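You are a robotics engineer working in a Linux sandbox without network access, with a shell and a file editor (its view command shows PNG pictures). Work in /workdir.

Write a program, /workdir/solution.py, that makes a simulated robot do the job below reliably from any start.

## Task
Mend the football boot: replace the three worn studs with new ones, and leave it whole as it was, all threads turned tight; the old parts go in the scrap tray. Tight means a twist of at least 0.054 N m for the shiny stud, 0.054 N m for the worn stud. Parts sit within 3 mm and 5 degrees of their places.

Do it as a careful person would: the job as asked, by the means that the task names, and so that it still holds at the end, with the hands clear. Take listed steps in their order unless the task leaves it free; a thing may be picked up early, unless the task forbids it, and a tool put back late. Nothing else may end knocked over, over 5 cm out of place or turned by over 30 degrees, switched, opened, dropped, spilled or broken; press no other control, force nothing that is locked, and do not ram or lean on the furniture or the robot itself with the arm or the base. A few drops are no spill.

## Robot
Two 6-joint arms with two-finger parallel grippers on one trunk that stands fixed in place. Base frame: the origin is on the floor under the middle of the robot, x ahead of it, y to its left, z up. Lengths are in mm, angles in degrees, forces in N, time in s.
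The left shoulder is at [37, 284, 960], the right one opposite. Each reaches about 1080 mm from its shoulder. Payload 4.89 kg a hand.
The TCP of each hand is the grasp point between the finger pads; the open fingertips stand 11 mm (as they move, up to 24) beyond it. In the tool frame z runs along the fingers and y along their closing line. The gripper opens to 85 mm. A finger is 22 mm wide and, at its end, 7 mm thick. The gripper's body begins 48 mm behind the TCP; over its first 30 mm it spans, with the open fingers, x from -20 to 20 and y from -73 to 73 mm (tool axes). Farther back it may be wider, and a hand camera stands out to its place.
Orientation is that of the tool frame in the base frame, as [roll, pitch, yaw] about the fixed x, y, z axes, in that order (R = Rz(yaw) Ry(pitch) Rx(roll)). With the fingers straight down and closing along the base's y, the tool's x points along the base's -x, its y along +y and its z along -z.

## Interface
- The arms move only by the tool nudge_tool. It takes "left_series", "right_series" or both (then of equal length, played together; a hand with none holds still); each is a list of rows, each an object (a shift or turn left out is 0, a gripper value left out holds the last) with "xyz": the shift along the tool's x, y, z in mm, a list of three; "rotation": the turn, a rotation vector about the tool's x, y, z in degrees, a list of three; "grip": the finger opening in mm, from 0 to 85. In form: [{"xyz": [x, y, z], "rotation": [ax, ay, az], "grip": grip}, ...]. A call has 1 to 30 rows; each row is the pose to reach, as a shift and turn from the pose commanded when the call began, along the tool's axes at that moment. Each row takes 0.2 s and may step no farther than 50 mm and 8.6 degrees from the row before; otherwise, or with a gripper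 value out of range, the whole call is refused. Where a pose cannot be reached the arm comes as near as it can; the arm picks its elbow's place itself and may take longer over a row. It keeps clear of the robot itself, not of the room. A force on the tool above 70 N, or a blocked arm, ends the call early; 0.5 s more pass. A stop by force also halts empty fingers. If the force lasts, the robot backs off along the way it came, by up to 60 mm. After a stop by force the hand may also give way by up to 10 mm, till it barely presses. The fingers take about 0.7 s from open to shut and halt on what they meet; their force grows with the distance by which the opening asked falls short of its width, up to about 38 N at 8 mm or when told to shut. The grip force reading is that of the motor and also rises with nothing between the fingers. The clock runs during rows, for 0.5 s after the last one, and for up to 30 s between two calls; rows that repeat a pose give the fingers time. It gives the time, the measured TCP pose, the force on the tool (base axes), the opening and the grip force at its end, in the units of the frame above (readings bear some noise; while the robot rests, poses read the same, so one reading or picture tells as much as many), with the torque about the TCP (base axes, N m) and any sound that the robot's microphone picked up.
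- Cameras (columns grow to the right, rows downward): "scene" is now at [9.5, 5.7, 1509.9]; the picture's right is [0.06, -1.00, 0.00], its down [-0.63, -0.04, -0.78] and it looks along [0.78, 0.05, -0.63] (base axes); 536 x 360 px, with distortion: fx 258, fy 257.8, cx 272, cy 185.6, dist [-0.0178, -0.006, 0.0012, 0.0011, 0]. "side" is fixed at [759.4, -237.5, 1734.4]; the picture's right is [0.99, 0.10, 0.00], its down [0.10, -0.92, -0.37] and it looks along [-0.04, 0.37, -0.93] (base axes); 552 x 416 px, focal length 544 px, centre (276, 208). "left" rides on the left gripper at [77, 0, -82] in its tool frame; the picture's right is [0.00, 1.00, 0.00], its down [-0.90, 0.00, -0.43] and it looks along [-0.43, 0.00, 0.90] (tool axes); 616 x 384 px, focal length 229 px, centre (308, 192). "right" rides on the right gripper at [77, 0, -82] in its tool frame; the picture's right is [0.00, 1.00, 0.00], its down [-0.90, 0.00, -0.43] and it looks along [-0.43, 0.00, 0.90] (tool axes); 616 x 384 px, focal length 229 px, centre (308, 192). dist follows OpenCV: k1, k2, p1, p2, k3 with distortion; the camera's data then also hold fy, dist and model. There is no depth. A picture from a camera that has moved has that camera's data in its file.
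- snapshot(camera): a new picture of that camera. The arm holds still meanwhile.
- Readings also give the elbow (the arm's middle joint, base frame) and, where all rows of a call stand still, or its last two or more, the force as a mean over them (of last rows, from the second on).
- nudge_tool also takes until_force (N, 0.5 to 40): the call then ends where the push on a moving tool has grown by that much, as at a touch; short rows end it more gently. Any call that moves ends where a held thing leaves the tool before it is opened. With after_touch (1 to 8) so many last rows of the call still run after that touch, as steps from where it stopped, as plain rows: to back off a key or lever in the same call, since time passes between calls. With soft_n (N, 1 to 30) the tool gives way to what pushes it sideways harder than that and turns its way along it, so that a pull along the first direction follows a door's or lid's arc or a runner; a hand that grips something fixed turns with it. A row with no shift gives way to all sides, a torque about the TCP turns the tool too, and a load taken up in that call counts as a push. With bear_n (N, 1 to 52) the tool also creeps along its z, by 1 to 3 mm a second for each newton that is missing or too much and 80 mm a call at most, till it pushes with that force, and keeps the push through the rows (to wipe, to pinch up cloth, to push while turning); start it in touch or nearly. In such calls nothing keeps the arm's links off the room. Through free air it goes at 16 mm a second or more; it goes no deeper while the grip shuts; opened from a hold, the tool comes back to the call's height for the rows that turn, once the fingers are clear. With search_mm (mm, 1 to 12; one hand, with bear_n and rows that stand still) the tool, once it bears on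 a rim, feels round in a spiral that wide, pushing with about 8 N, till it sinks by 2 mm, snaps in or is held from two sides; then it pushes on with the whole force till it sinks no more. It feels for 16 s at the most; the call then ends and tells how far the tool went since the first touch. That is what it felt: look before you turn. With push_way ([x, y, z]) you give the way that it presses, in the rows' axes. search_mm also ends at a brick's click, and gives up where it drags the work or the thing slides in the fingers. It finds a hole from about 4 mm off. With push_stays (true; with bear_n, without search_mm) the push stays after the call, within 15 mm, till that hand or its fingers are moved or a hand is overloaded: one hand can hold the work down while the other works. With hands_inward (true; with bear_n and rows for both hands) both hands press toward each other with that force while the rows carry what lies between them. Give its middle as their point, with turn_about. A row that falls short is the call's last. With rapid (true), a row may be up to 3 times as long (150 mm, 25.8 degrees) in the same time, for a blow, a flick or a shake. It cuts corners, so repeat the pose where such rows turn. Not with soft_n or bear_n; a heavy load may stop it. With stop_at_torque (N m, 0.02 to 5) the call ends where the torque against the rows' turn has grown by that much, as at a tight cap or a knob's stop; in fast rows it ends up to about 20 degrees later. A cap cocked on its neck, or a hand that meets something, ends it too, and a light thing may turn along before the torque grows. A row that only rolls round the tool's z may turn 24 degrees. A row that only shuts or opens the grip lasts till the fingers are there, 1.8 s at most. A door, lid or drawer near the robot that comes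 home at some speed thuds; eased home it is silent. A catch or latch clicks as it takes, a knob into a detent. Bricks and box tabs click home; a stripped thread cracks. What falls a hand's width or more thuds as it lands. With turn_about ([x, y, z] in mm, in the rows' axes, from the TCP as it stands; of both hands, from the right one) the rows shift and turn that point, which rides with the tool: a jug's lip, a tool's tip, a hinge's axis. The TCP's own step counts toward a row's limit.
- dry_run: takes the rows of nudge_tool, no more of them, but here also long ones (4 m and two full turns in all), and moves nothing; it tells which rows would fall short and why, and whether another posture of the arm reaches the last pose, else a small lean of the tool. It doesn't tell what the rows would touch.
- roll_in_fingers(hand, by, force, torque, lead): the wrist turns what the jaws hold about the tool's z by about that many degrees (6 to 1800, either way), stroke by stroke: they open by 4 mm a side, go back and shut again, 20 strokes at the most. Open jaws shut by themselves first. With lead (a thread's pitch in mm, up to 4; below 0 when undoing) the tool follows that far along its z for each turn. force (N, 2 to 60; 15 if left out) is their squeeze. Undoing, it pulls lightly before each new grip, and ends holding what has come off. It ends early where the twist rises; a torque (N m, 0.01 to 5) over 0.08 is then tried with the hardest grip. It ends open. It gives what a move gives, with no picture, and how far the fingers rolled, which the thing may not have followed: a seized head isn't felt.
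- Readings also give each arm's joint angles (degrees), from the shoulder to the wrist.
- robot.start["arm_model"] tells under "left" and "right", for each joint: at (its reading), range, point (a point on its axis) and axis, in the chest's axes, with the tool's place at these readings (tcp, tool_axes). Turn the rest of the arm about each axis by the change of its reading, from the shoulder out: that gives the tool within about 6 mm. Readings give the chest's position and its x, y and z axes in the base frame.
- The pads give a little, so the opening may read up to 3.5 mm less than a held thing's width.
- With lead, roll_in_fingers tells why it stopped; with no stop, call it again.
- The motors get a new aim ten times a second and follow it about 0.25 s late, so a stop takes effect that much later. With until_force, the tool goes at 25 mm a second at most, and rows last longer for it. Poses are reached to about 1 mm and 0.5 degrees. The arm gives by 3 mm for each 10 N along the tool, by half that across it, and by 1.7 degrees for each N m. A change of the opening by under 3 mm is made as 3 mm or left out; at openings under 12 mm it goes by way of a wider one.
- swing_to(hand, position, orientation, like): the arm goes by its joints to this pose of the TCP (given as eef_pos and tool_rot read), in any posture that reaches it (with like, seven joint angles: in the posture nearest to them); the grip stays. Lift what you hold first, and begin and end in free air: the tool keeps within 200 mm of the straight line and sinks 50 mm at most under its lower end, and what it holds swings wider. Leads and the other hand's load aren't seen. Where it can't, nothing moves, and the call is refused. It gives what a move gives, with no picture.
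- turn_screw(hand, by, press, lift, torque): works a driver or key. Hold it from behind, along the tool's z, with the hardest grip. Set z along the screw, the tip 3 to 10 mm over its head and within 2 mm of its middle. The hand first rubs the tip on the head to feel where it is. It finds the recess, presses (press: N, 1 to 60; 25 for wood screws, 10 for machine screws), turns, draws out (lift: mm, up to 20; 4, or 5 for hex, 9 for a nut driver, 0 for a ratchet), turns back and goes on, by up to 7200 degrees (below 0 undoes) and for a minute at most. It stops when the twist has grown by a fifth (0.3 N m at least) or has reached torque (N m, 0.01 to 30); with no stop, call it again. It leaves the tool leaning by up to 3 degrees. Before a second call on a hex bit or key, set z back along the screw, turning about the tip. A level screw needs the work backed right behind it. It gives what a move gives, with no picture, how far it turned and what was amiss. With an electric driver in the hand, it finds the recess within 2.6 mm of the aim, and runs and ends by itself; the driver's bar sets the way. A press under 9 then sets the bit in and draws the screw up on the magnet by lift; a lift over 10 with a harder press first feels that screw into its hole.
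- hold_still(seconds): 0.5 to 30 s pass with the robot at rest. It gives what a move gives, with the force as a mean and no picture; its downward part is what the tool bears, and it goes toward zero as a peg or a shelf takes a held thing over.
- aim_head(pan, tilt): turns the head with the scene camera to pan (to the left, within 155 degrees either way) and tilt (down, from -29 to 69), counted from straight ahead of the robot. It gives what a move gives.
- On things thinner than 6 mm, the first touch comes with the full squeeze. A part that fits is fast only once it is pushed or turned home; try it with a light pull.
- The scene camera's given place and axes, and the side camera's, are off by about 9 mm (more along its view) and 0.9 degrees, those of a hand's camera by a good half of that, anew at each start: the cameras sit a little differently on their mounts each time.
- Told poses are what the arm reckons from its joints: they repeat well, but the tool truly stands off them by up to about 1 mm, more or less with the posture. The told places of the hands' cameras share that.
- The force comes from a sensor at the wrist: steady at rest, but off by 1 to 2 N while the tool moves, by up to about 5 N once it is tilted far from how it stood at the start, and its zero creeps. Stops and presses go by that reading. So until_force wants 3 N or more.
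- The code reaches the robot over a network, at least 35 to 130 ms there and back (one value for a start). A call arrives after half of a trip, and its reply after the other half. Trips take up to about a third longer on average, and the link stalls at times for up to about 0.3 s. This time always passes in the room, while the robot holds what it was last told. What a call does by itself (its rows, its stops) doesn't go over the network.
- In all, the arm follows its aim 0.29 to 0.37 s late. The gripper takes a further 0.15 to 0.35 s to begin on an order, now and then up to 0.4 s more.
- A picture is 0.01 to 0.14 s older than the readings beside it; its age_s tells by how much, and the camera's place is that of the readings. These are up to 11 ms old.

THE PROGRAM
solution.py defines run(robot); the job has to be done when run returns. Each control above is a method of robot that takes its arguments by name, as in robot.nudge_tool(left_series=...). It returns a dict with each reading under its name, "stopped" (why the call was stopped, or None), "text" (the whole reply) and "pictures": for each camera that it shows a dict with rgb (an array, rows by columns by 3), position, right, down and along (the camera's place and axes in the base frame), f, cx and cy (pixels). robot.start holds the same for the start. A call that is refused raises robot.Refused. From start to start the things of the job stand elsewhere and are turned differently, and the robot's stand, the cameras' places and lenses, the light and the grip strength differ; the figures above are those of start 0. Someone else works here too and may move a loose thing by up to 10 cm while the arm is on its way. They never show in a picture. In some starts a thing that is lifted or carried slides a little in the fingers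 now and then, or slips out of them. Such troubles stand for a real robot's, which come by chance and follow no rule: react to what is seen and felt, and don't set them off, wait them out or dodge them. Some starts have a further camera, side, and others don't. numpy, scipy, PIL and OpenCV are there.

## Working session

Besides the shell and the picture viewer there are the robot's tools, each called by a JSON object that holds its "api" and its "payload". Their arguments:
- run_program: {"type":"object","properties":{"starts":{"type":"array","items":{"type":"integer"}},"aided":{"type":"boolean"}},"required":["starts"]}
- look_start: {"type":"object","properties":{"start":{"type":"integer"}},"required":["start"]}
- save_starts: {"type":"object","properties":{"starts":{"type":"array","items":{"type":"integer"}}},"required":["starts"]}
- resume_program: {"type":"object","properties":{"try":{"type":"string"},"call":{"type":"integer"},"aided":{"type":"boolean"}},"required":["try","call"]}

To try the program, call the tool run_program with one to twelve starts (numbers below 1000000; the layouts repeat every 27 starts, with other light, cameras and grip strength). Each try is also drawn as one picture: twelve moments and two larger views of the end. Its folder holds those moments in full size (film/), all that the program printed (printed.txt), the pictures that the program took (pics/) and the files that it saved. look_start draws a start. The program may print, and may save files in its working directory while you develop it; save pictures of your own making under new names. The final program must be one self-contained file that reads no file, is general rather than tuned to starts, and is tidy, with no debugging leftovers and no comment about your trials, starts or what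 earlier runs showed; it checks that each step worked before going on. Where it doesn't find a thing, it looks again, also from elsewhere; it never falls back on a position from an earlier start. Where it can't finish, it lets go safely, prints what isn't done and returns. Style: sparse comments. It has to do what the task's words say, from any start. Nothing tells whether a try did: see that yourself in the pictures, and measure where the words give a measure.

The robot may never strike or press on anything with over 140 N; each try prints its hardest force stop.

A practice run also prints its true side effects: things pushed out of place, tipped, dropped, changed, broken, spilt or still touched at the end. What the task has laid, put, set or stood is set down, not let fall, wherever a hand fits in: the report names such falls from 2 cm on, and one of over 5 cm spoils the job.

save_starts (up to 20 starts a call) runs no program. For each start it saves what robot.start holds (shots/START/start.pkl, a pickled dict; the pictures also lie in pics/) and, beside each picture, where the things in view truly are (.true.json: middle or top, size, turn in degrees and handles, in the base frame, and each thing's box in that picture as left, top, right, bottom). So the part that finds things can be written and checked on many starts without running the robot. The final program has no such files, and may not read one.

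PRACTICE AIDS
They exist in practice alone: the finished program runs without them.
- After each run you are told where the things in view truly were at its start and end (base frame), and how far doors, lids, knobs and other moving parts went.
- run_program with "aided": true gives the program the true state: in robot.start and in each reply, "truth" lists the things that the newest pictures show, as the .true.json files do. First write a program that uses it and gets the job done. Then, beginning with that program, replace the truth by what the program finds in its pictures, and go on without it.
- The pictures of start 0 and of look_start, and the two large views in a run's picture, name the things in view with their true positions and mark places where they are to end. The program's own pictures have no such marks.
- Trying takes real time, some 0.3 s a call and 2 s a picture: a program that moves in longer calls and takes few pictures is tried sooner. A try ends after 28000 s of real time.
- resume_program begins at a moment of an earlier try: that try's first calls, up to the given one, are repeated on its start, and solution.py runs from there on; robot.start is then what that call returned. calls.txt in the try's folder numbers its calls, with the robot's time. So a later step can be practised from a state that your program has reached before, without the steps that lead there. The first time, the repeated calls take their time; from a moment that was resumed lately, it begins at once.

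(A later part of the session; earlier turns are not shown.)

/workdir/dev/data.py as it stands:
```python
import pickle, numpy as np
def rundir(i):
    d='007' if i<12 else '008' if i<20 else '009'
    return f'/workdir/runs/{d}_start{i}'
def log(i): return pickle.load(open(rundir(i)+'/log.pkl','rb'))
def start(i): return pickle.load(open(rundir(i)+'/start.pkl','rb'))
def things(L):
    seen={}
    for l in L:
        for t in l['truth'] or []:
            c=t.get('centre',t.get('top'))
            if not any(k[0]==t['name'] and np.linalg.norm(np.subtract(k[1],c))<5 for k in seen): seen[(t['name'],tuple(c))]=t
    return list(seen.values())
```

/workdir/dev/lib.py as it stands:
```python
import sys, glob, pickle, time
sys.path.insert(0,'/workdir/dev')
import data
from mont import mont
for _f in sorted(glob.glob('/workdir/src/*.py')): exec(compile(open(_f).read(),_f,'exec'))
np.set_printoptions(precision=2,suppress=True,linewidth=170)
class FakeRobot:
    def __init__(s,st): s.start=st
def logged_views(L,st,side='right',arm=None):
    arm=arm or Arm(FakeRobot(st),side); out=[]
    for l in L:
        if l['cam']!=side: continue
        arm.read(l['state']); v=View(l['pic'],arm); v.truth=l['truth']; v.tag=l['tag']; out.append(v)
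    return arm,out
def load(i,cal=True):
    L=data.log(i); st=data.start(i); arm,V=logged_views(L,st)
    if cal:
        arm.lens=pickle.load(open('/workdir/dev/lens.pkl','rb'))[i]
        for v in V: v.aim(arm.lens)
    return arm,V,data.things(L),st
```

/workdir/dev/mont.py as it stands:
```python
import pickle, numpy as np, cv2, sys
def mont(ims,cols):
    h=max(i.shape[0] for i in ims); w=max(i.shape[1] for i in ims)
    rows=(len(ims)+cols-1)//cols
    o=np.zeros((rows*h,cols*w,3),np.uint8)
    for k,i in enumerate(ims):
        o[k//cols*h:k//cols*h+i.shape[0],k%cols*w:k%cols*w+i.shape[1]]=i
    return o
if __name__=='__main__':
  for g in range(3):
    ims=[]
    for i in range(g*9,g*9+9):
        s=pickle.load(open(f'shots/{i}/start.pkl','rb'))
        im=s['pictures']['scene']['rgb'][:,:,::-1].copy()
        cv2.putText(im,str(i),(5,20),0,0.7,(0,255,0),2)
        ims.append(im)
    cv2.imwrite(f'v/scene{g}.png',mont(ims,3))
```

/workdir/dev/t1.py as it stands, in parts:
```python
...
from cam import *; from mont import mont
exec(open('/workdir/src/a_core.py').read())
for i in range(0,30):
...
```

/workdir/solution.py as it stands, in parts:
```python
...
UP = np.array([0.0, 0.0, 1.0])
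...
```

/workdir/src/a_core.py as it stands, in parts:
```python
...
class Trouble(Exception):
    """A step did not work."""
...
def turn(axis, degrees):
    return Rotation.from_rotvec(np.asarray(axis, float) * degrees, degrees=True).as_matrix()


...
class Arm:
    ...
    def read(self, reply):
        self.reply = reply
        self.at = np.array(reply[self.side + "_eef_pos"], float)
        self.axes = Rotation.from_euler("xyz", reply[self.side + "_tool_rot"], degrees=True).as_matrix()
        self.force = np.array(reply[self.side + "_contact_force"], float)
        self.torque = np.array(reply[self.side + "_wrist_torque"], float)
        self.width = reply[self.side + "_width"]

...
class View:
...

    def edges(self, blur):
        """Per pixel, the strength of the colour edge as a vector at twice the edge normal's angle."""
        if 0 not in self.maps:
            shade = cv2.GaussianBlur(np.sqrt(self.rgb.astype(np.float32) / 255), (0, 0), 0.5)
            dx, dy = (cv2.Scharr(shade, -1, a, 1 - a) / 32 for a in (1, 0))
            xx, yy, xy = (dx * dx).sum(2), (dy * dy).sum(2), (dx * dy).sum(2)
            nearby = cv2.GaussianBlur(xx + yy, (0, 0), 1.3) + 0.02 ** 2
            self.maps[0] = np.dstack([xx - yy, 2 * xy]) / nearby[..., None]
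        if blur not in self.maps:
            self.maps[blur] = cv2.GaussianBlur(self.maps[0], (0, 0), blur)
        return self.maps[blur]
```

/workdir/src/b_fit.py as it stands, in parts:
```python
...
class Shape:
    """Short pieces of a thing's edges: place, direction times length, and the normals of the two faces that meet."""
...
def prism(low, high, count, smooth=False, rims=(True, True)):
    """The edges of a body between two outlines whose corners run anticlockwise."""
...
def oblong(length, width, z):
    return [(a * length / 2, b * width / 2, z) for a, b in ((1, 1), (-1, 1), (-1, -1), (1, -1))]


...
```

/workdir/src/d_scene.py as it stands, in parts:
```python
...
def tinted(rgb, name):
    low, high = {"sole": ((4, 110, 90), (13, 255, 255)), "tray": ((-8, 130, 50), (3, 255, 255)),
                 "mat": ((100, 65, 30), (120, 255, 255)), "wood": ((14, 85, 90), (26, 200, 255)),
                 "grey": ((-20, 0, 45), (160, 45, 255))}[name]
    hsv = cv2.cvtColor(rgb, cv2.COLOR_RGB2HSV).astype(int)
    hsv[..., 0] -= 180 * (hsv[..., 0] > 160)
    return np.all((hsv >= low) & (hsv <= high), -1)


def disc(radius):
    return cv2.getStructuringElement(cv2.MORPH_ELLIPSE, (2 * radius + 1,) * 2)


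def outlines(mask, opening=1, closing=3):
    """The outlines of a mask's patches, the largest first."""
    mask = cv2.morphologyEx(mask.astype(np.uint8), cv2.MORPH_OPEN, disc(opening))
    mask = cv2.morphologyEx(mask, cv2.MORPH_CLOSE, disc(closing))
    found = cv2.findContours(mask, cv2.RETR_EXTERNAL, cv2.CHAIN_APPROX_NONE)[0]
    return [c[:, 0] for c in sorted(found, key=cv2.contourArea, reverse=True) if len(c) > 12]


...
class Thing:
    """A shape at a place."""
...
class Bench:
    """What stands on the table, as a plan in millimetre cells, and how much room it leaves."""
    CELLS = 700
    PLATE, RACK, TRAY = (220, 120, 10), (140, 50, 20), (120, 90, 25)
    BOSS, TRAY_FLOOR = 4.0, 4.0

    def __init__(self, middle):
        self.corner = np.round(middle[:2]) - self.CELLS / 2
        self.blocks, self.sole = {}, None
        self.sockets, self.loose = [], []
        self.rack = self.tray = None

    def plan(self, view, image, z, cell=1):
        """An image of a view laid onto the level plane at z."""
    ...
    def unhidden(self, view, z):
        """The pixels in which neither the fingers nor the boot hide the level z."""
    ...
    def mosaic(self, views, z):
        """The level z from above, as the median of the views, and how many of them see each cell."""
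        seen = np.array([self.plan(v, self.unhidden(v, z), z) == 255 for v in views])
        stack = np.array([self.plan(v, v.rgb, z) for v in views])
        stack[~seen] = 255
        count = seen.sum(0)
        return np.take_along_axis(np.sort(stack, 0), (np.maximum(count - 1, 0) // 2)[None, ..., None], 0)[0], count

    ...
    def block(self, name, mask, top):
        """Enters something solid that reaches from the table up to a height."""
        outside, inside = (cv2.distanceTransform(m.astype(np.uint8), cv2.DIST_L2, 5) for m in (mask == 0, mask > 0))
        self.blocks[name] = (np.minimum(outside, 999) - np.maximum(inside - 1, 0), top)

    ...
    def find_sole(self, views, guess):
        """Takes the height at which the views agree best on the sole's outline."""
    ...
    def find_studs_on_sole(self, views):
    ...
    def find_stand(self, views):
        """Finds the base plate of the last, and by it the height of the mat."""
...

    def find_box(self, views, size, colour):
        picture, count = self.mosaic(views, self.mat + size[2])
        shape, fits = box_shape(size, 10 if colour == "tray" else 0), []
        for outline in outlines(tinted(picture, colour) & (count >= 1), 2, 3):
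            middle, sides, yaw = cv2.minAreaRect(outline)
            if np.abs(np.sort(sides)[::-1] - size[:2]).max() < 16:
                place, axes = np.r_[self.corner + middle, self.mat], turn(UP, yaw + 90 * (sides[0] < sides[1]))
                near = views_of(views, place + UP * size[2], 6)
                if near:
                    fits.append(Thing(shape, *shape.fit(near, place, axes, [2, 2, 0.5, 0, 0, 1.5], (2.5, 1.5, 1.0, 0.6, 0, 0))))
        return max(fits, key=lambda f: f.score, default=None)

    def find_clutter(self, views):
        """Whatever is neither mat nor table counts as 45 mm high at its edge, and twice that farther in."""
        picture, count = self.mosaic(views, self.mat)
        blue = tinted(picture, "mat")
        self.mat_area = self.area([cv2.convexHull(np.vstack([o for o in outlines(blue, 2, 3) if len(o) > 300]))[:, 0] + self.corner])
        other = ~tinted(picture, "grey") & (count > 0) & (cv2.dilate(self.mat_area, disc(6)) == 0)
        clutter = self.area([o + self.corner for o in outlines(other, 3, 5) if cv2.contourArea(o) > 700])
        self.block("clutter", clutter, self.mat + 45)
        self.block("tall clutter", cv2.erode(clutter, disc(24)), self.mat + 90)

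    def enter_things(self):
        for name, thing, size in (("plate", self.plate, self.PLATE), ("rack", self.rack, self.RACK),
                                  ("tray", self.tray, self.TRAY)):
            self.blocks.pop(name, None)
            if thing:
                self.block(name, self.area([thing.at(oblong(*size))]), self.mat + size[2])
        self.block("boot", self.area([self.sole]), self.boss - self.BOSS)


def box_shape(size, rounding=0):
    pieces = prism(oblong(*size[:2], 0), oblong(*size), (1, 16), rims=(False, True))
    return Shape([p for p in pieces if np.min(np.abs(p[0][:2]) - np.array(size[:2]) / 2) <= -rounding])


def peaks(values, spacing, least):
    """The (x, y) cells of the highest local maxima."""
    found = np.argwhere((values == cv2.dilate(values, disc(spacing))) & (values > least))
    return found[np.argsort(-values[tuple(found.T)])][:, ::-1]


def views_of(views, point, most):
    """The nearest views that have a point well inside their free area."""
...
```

View /workdir/v/m.png

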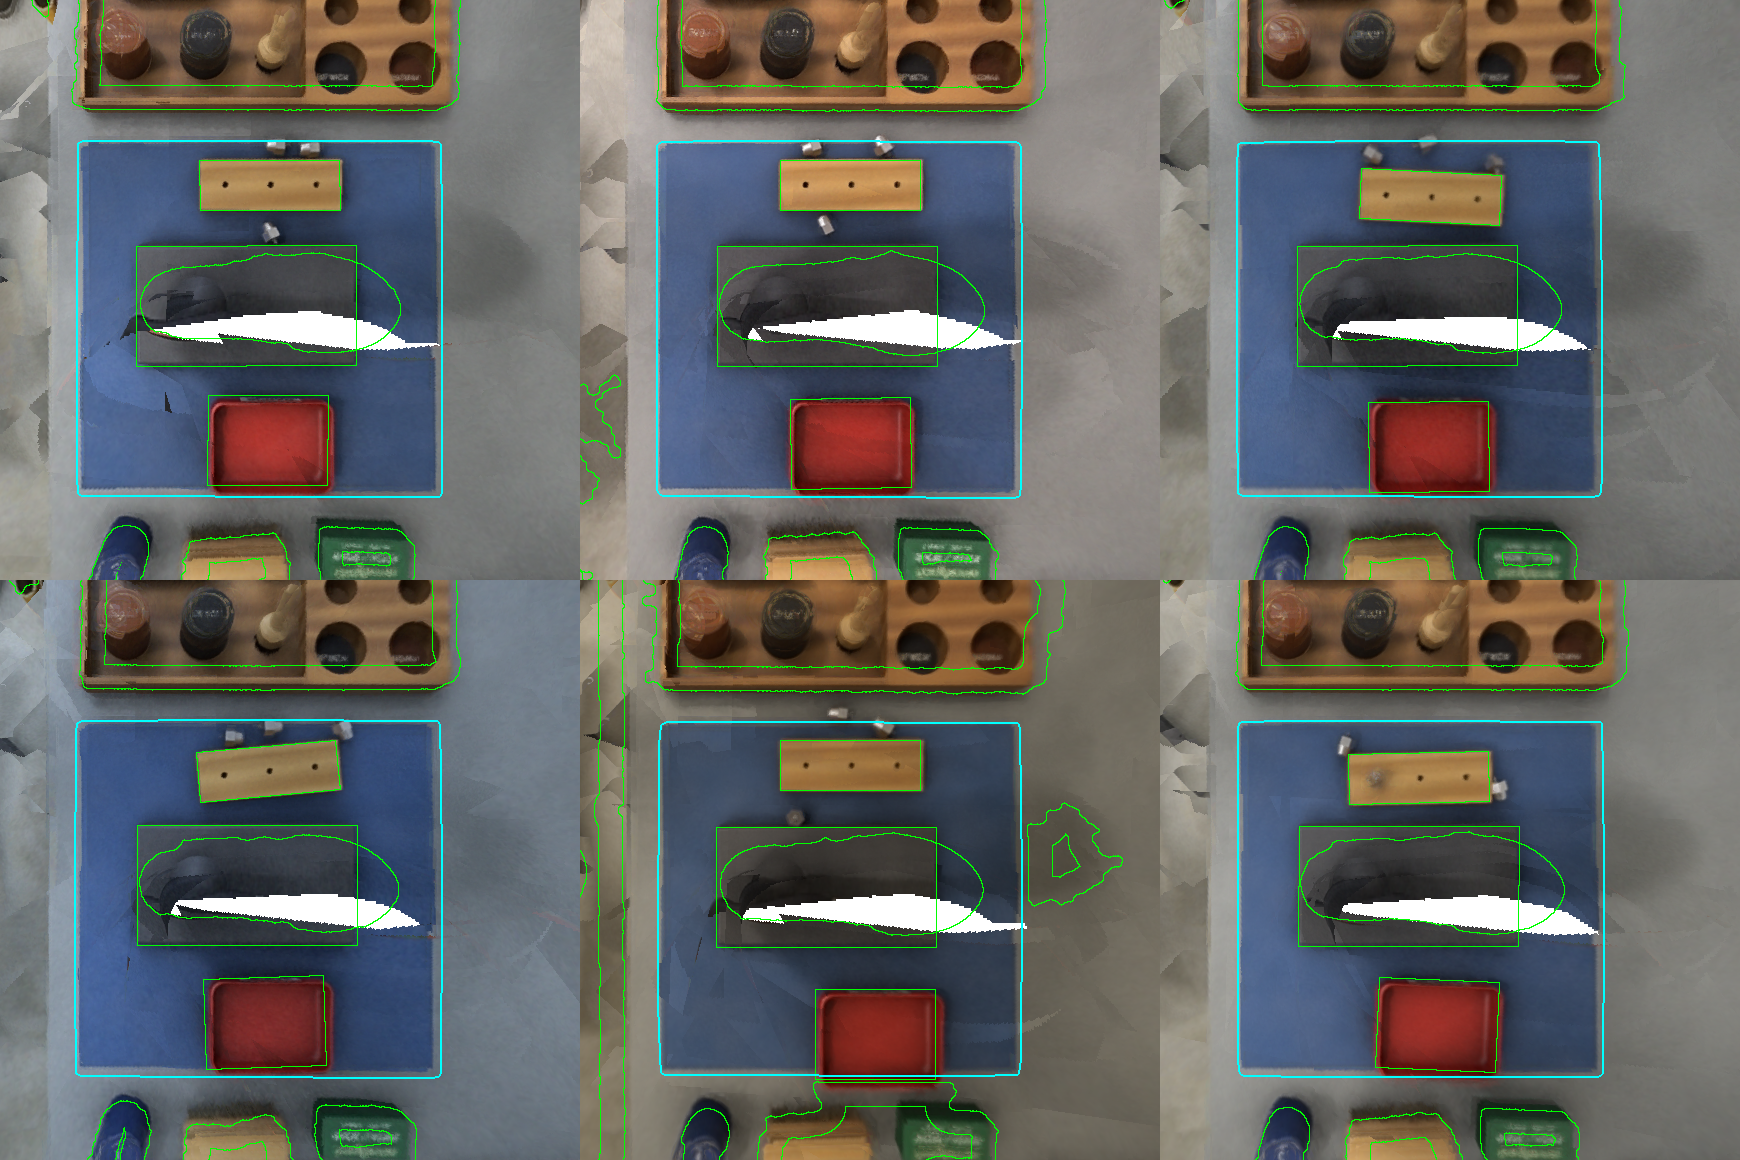

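```bash
cd /workdir; python - <<'E'
s=open('src/d_scene.py').read()
s=s.replace("(220, 120, 10)","(220, 120, 15)")
s=s.replace(''',
                 "grey": ((-20, 0, 45), (160, 45, 255))}[name]''','}[name]')
a=s.index('    def find_box(self'); b=s.index('    def enter_things')
s=s[:a]+'''    def find_box(self, views, size, colour):
        picture, count = self.mosaic(views, self.mat + size[2] - 2)
        fits = []
        for outline in outlines(tinted(picture, colour) & (count > 0), 2, 3):
            middle, sides, yaw = cv2.minAreaRect(outline)
            misfit = np.abs(np.sort(sides)[::-1] - size[:2]).max()
            if misfit < 16:
                axes = turn(UP, yaw + 90 * (sides[0] < sides[1]))
                fits.append(Thing(box_shape(size), np.r_[self.corner + middle, self.mat], axes, -misfit))
        return fits

    def find_rack(self, views):
        fits = []
        for box in self.find_box(views, self.RACK, "wood"):
            near = views_of(views, box.place, 6)
            if len(near) > 1:
                fits.append(Thing(box.shape, *box.shape.fit(near, box.place, box.axes, [2, 2, 1.5, 0, 0, 1.5], count=240)))
        self.rack = max((f for f in fits if f.score > 0.6), key=lambda f: f.score, default=None)

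    def find_tray(self, views):
        self.tray = max(self.find_box(views, self.TRAY, "tray"), key=lambda f: f.score, default=None)

    def find_clutter(self, views):
        """Whatever is neither mat nor table counts as 45 mm high at its edge, and twice that farther in."""
        picture, count = self.mosaic(views, self.mat)
        patches = [o for o in outlines(tinted(picture, "mat") & (count > 0), 2, 3) if cv2.contourArea(o) > 8000]
        if not patches:
            raise Trouble("the mat is not to be seen")
        self.mat_area = self.area([cv2.convexHull(np.vstack(patches))[:, 0] + self.corner])
        beyond = (cv2.dilate(self.mat_area, disc(4)) == 0) & (count > 0)
        shade = np.log(cv2.blur(picture, (3, 3)) + 8.0)
        shade -= np.median(shade[beyond & (cv2.dilate(self.mat_area, disc(25)) > 0)], 0)
        other = beyond & ((np.ptp(shade, axis=2) > 0.3) | (shade.mean(2) < -0.9))
        clutter = self.area([o + self.corner for o in outlines(other, 3, 5) if cv2.contourArea(o) > 700])
        self.block("clutter", clutter, self.mat + 45)
        self.block("tall clutter", cv2.erode(clutter, disc(24)), self.mat + 90)

    def supports(self):
        """The levels on which a stud may lie, each with its area."""
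        levels = [(self.mat + rise, self.blocks[name][0] <= 0) for name, rise in
                  (("plate", self.PLATE[2]), ("rack", self.RACK[2]), ("tray", self.TRAY_FLOOR)) if name in self.blocks]
        taken = np.any([area for _, area in levels], 0) | (self.blocks["clutter"][0] < 3)
        return [(self.mat, ~taken & (cv2.dilate(self.mat_area, disc(70)) > 0))] + levels

    def stud_spots(self, views):
        """Small patches with edges that run all ways, where a loose stud may be."""
        spots = []
        for z, area in self.supports():
            picture, count = self.mosaic(views, z + 10)
            shade = cv2.GaussianBlur(np.sqrt(picture.astype(np.float32) / 255), (0, 0), 1.0)
            known = cv2.erode((count > 0).astype(np.float32), disc(4))[..., None]
            dx, dy = (cv2.Scharr(shade, -1, a, 1 - a) / 32 * known for a in (1, 0))
            xx, yy, xy = (cv2.GaussianBlur((a * b).sum(2), (0, 0), 5.0) for a, b in ((dx, dx), (dy, dy), (dx, dy)))
            busy = np.sqrt(np.maximum((xx + yy) / 2 - np.hypot((xx - yy) / 2, xy), 0)) * area
            spots += [(np.r_[self.corner + cell, z], busy[cell[1], cell[0]]) for cell in peaks(busy, 9, 0.004)]
        return spots

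'''+s[b:]
s=s.replace('''def box_shape(size, rounding=0):
    pieces = prism(oblong(*size[:2], 0), oblong(*size), (1, 16), rims=(False, True))
    return Shape([p for p in pieces if np.min(np.abs(p[0][:2]) - np.array(size[:2]) / 2) <= -rounding])
''','''def box_shape(size):
    return Shape(prism(oblong(*size[:2], 0), oblong(*size), (1, 16)))
''')
open('src/d_scene.py','w').write(s)
E
cd dev; cat >> lib.py <<'E'
def bench(i):
    arm,V,T,st=load(i)
    b=np.array([t for t in T if t['name']=='football boot'][0]['centre'])
    B=Bench(b+[20,-15,0]); B.find_sole(V,870); B.find_studs_on_sole(V); B.find_stand(V); B.find_rack(V)
    B.mat0=B.mat
    if B.rack: B.mat=B.rack.place[2]
    B.find_tray(V); B.find_clutter(V); B.enter_things()
    return arm,V,T,B
def true_pose(t):
    a=turn(UP,t['yaw'])@np.array([np.sin(np.radians(t['tilt'])),0,np.cos(np.radians(t['tilt']))])
    return np.array(t['centre'])-7.0*a,a
E
cat > t_sc.py <<'E'
from lib import *
for i in map(int,sys.argv[1:]):
    arm,V,T,B=bench(i); t=time.time()
    S=B.stud_spots(V); P=np.array([s[0] for s in S]); W=np.array([s[1] for s in S])*1000
    out=[]; used=set()
    for tt in T:
        if tt['name']=='shiny stud' and tt['centre'][2]<850:
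            d=np.linalg.norm(P[:,:2]-tt['centre'][:2],axis=1); k=d.argmin(); out.append('%.1f/%.0f'%(d[k],W[k])); used.add(k)
    print(i,'%.1f %.1f'%(B.mat0,B.mat),out,len(S),np.sort([w for k,w in enumerate(W) if k not in used])[::-1].round()[:14],'%.1f'%(time.time()-t))
E
python t_sc.py $(seq 0 26)
```

```text
0 742.7 742.1 ['11.0/59', '8.1/41', '3.0/65'] 141 [70. 58. 41. 40. 39. 39. 38. 37. 36. 36. 34. 34. 32. 31.] 1.2
1 742.4 742.3 ['9.5/61', '5.1/46', '6.4/28'] 125 [42. 36. 36. 35. 34. 34. 32. 29. 28. 27. 27. 25. 25. 24.] 1.2
2 741.4 741.7 ['4.0/31', '3.2/86', '1.4/24'] 120 [35. 30. 28. 28. 28. 27. 27. 26. 26. 25. 25. 24. 24. 22.] 1.2
3 742.0 742.5 ['3.2/47', '3.0/39', '9.2/45'] 110 [66. 36. 30. 28. 28. 28. 27. 26. 26. 25. 25. 24. 24. 24.] 1.2
4 741.8 741.5 ['2.8/46', '6.3/49', '5.0/55'] 152 [53. 53. 50. 41. 38. 38. 37. 36. 36. 32. 31. 30. 30. 30.] 1.2
5 742.2 741.5 ['7.3/43', '9.4/80', '1.0/52'] 142 [65. 43. 43. 39. 37. 33. 33. 32. 32. 31. 30. 30. 29. 29.] 1.3
6 741.1 741.5 ['2.2/51', '2.2/36', '4.1/55'] 145 [52. 51. 49. 41. 36. 36. 36. 35. 34. 33. 32. 31. 30. 30.] 1.3
7 741.7 742.0 ['4.1/44', '6.3/47', '5.7/45'] 122 [47. 38. 38. 36. 33. 32. 29. 27. 26. 26. 25. 25. 25. 24.] 1.2
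8 741.1 742.3 ['6.0/41', '5.0/47', '4.0/26'] 138 [42. 41. 34. 27. 27. 26. 26. 26. 25. 25. 24. 23. 23. 23.] 1.2
9 739.2 741.6 ['9.2/49', '7.2/34', '5.8/42'] 122 [53. 52. 30. 30. 29. 28. 28. 28. 28. 27. 27. 24. 24. 24.] 1.2
10 741.0 741.9 ['13.4/29', '5.0/28', '5.8/37'] 146 [40. 39. 31. 30. 29. 28. 28. 26. 25. 24. 23. 23. 23. 23.] 1.3
11 739.6 741.8 ['8.9/42', '8.6/72', '7.3/49'] 150 [63. 59. 45. 41. 40. 37. 35. 35. 35. 32. 31. 30. 30. 30.] 1.2
12 741.5 742.0 ['5.4/29', '10.2/59', '8.5/37'] 127 [55. 38. 37. 36. 32. 31. 31. 31. 30. 29. 29. 29. 29. 28.] 1.2
13 741.2 741.8 ['5.8/41', '5.4/28', '12.0/58'] 108 [35. 33. 30. 28. 26. 26. 24. 24. 24. 23. 22. 22. 22. 21.] 1.2
14 741.7 742.7 ['12.1/47', '6.0/45', '7.8/43'] 122 [51. 29. 29. 26. 25. 25. 24. 24. 23. 23. 23. 22. 22. 22.] 1.3
15 743.0 742.6 ['5.1/37', '7.3/42', '7.1/37'] 153 [51. 43. 42. 38. 34. 32. 31. 30. 30. 29. 28. 26. 26. 25.] 1.4
16 741.0 741.6 ['11.2/54', '5.7/41', '9.8/61'] 143 [54. 43. 39. 36. 35. 33. 32. 31. 29. 29. 29. 28. 27. 27.] 1.2
17 740.7 741.9 ['10.6/59', '7.2/41', '7.6/42'] 130 [43. 39. 33. 32. 32. 29. 29. 27. 26. 26. 26. 25. 25. 24.] 1.2
18 740.5 741.2 ['6.1/39', '2.2/59', '5.0/55'] 147 [49. 42. 41. 38. 37. 36. 36. 36. 35. 35. 34. 33. 33. 31.] 1.6
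19 741.5 742.6 ['6.1/32', '8.2/45', '9.2/67'] 108 [56. 43. 33. 33. 30. 28. 26. 25. 24. 22. 22. 21. 21. 21.] 1.5
20 740.3 741.4 ['10.0/50', '13.6/31', '8.9/51'] 116 [33. 28. 28. 27. 27. 27. 26. 26. 25. 25. 24. 24. 24. 22.] 1.3
21 742.0 742.5 ['12.2/44', '8.5/50', '6.3/56'] 121 [38. 36. 34. 33. 32. 28. 27. 26. 25. 24. 24. 21. 20. 20.] 1.7
22 740.5 741.8 ['4.5/50', '11.0/49', '4.5/36'] 143 [49. 38. 36. 31. 31. 30. 26. 26. 26. 24. 22. 22. 21. 21.] 1.7
23 741.4 742.1 ['5.7/55', '1.4/31', '9.2/35'] 111 [52. 51. 38. 35. 34. 31. 30. 30. 29. 29. 28. 28. 27. 27.] 1.6
24 739.9 741.4 ['2.8/33', '9.1/53', '9.8/72'] 173 [38. 36. 34. 32. 31. 31. 30. 26. 25. 25. 25. 25. 24. 23.] 1.6
25 740.7 742.5 ['7.2/33', '7.6/33', '3.2/33'] 132 [48. 40. 37. 33. 32. 31. 30. 29. 27. 26. 26. 25. 25. 25.] 1.7
26 741.3 742.0 ['1.0/38', '8.1/39', '7.6/47'] 105 [53. 49. 41. 31. 29. 28. 28. 28. 26. 26. 25. 25. 24. 22.] 1.7
```

```bash
cd /workdir; python - <<'E'
s=open('src/d_scene.py').read()
a=s.index('    def supports(self'); b=s.index('    def enter_things')
s=s[:a]+'''    def supports(self):
        """The levels on which a stud may lie, each with its area."""
        levels = [(self.mat + rise, self.blocks[name][0] < -rim) for name, rise, rim in
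                  (("plate", self.PLATE[2], 3), ("rack", self.RACK[2], 5), ("tray", self.TRAY_FLOOR, 8)) if name in self.blocks]
        free = np.all([self.blocks[name][0] > 2 for name in ("plate", "rack", "tray", "clutter") if name in self.blocks], 0)
        on_mat, near_mat = (mask > 0 for mask in (cv2.erode(self.mat_area, disc(3)), cv2.dilate(self.mat_area, disc(3))))
        return [(self.mat, free & on_mat), (self.mat - 1, free & ~near_mat & (cv2.dilate(self.mat_area, disc(110)) > 0))] + levels

    def stud_spots(self, views):
        """Small patches that stand out from what they lie on."""
        odd, known, levels = np.zeros((2, self.CELLS, self.CELLS), np.float32), 0, np.zeros((self.CELLS,) * 2)
        for z, area in self.supports():
            picture, count = self.mosaic(views, z + 4)
            area = area & (count > 0)
            shade = np.log(cv2.GaussianBlur(picture, (0, 0), 0.8).astype(np.float32) + 12)
            weight = area.astype(np.float32)
            for _ in range(3):
                total = np.maximum(cv2.blur(weight, (61, 61)), 1e-4)[..., None]
                off = shade - cv2.blur(shade * weight[..., None], (61, 61)) / total
                strange = np.maximum(np.ptp(off, axis=2) / 0.3, np.maximum(off.mean(2) / 0.25, -off.mean(2) / 0.7))
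                weight = (area & (strange < 0.7)).astype(np.float32)
            odd[:, area] = np.minimum(strange[area], 1), np.ones(area.sum())
            levels[area] = z
        odd, known = (cv2.GaussianBlur(layer, (0, 0), 4.0) for layer in odd)
        odd /= np.maximum(known, 0.6)
        self.odd = odd
        levels = cv2.dilate(levels, disc(4))
        return [(np.r_[self.corner + (x, y), levels[y, x]], odd[y, x]) for x, y in peaks(odd, 8, 0.3)]

'''+s[b:]
open('src/d_scene.py','w').write(s)
E
cd dev; cat > t_sc.py <<'E'
from lib import *
ims=[]
for i in map(int,sys.argv[1:]):
    arm,V,T,B=bench(i); t=time.time()
    S=B.stud_spots(V); P=np.array([s[0] for s in S]); W=np.array([s[1] for s in S])*100
    out=[]; used=set()
    for tt in T:
        if tt['name']=='shiny stud' and tt['centre'][2]<850:
            d=np.linalg.norm(P[:,:2]-tt['centre'][:2],axis=1); k=d.argmin(); out.append('%.1f/%.0f'%(d[k],W[k])); used.add(k)
    print(i,out,len(S),np.sort([w for k,w in enumerate(W) if k not in used])[::-1].round()[:14],'%.1f'%(time.time()-t))
    if i in (12,20,22): ims+=[B.mosaic(V,B.mat+4)[0][:,:,::-1],cv2.cvtColor((B.odd*255).astype(np.uint8),cv2.COLOR_GRAY2BGR)]
cv2.imwrite('/workdir/v/m.png',mont([x[40:660,40:660] for x in ims[::2]+ims[1::2]],3))
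E
python t_sc.py 0 2 7 10 12 13 15 20 22 25
```

```text
0 ['2.2/96', '4.1/100', '1.0/96'] 110 [99. 99. 98. 97. 93. 93. 93. 90. 89. 86. 86. 83. 83. 83.] 2.9
2 ['0.0/94', '4.2/96', '2.0/94'] 95 [100. 100. 100.  99.  99.  94.  93.  91.  86.  85.  84.  81.  77.  73.] 2.7
7 ['5.1/99', '9.5/99', '1.4/96'] 96 [100. 100. 100.  99.  99.  98.  97.  97.  97.  96.  95.  93.  92.  91.] 2.8
10 ['6.3/99', '3.2/84', '2.8/99'] 118 [100. 100.  99.  99.  98.  97.  95.  94.  92.  92.  91.  87.  84.  82.] 2.9
12 ['4.0/82', '5.4/99', '3.6/100'] 112 [100. 100.  99.  98.  97.  97.  97.  95.  95.  95.  94.  94.  88.  84.] 3.0
13 ['3.2/95', '4.0/99', '10.0/98'] 112 [100.  99.  99.  99.  99.  94.  93.  90.  90.  86.  80.  79.  74.  69.] 2.9
15 ['2.0/97', '5.1/100', '1.4/99'] 106 [100.  99.  97.  96.  95.  94.  93.  92.  81.  80.  79.  79.  78.  77.] 2.9
20 ['1.0/91', '6.7/98', '6.7/99'] 115 [100.  99.  99.  99.  99.  97.  95.  95.  94.  92.  88.  82.  81.  80.] 3.0
22 ['1.0/89', '3.0/99', '3.6/97'] 105 [100. 100.  99.  99.  98.  95.  95.  93.  90.  84.  83.  79.  79.  76.] 2.9
25 ['5.0/99', '2.2/87', '2.2/92'] 109 [100. 100.  99.  99.  98.  98.  97.  95.  95.  92.  88.  88.  88.  87.] 2.9
```

View /workdir/v/m.png

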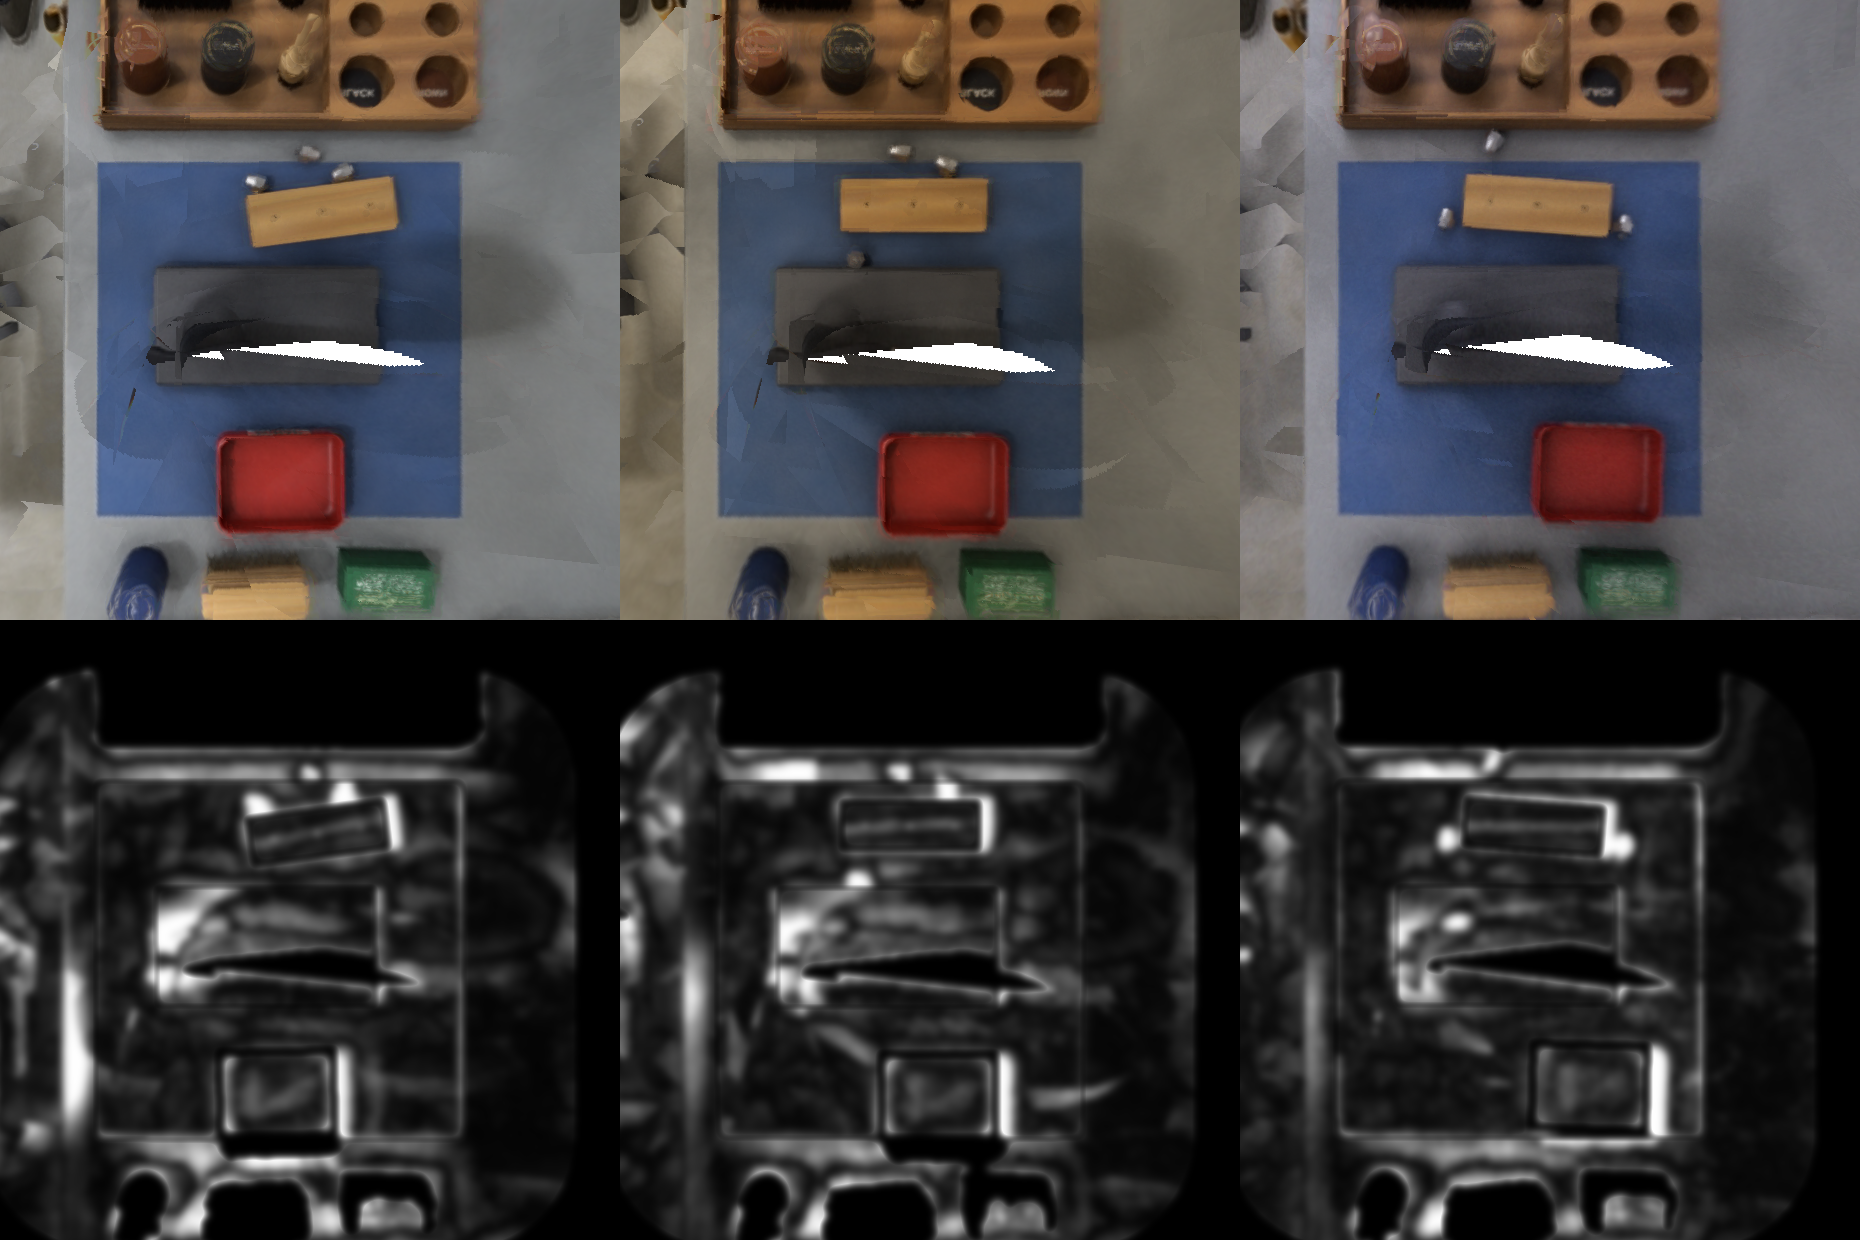

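```bash
cd /workdir; python - <<'E'
s=open('src/d_scene.py').read()
a=s.index('    def supports(self'); b=s.index('    def enter_things')
s=s[:a]+'''    def supports(self):
        """The levels on which a stud may lie, each with its area."""
        levels = [(self.mat + rise, self.blocks[name][0] < -rim) for name, rise, rim in
                  (("plate", self.PLATE[2], 1), ("rack", self.RACK[2], 1), ("tray", self.TRAY_FLOOR, 8)) if name in self.blocks]
        free = np.all([self.blocks[name][0] > 4 for name in ("plate", "rack", "tray", "clutter") if name in self.blocks], 0)
        return [(self.mat, free & (ndimage.distance_transform_edt(self.mat_area == 0) < 110))] + levels

    def stud_spots(self, views):
        """Places around which most views show a ring of edges of a stud's size."""
        y, x = np.mgrid[-15:16, -15:16]
        far = np.hypot(x, y) + 1e-6
        halo = np.exp(-((far - 8.3) / 2.0) ** 2 / 2)
        kernels = [(k * halo / far ** 2 / halo.sum()).astype(np.float32) for k in (x * x - y * y, 2 * x * y)]
        spots = []
        for z, area in self.supports():
            total = count = 0.0
            for view in views:
                seen = cv2.erode(self.plan(view, self.unhidden(view, z), z + 9), disc(10)) == 255
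                edges = edge_field(self.plan(view, view.rgb, z + 9))
                rings = sum(cv2.filter2D(edges[..., k], -1, kernels[k]) for k in (0, 1))
                total, count = total + rings * seen, count + seen
            value = (total / (count + 0.7) * area).astype(np.float32)
            if z == self.mat: self.odd = value*4
            spots += [(np.r_[self.corner + (x, y), z], value[y, x]) for x, y in peaks(value, 9, 0.06)]
        return spots

'''+s[b:]
open('src/d_scene.py','w').write(s)
s=open('src/a_core.py').read()
a=s.index('    def edges(self')
s=s[:a]+'''    def edges(self, blur):
        if blur not in self.maps:
            self.maps[blur] = cv2.GaussianBlur(self.edges(0), (0, 0), blur) if blur else edge_field(self.rgb)
        return self.maps[blur]


def edge_field(rgb):
    """Per pixel, the strength of the colour edge, as a vector at twice the angle of its normal."""
    shade = cv2.GaussianBlur(np.sqrt(rgb.astype(np.float32) / 255), (0, 0), 0.5)
    dx, dy = (cv2.Scharr(shade, -1, a, 1 - a) / 32 for a in (1, 0))
    xx, yy, xy = (cv2.transform(a * b, np.ones((1, 3))) for a, b in ((dx, dx), (dy, dy), (dx, dy)))
    nearby = cv2.GaussianBlur(xx + yy, (0, 0), 1.3) + 0.02 ** 2
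    return np.dstack([(xx - yy) / nearby, 2 * xy / nearby])
'''
open('src/a_core.py','w').write(s)
E
cd dev; sed -i 's/(B.odd\*255)/np.clip(B.odd*255,0,255)/' t_sc.py; python t_sc.py 0 2 7 10 12 13 15 20 22 25
```

```text
0 ['2.0/24', '2.2/24', '3.2/22'] 242 [26. 22. 20. 19. 17. 17. 16. 16. 16. 15. 15. 15. 15. 15.] 3.2
2 ['0.0/35', '3.2/29', '0.0/31'] 216 [24. 22. 21. 19. 18. 18. 18. 16. 16. 16. 16. 15. 15. 15.] 3.5
7 ['3.2/30', '3.6/29', '2.8/24'] 203 [22. 21. 21. 18. 17. 16. 16. 16. 16. 15. 15. 15. 15. 15.] 3.4
10 ['4.1/17', '3.6/27', '2.2/29'] 214 [24. 22. 20. 18. 18. 17. 16. 15. 15. 15. 14. 14. 14. 14.] 3.3
12 ['3.2/24', '2.0/30', '2.0/23'] 222 [27. 23. 20. 18. 18. 18. 18. 17. 16. 16. 16. 16. 14. 14.] 3.2
13 ['1.4/35', '4.5/19', '4.2/18'] 203 [23. 19. 19. 18. 18. 15. 15. 15. 13. 13. 13. 13. 12. 12.] 3.5
15 ['2.2/27', '2.0/30', '2.0/23'] 234 [22. 21. 20. 19. 19. 18. 18. 18. 17. 16. 15. 15. 14. 14.] 3.4
20 ['2.8/23', '3.0/39', '1.0/20'] 213 [25. 23. 19. 19. 19. 17. 17. 17. 16. 15. 15. 15. 15. 15.] 3.4
22 ['1.4/29', '5.4/31', '4.1/27'] 215 [22. 20. 19. 18. 16. 16. 16. 16. 15. 15. 15. 14. 14. 14.] 4.6
25 ['1.0/22', '4.2/24', '4.2/33'] 217 [29. 24. 22. 17. 17. 16. 15. 15. 15. 15. 15. 14. 14. 14.] 4.6
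```

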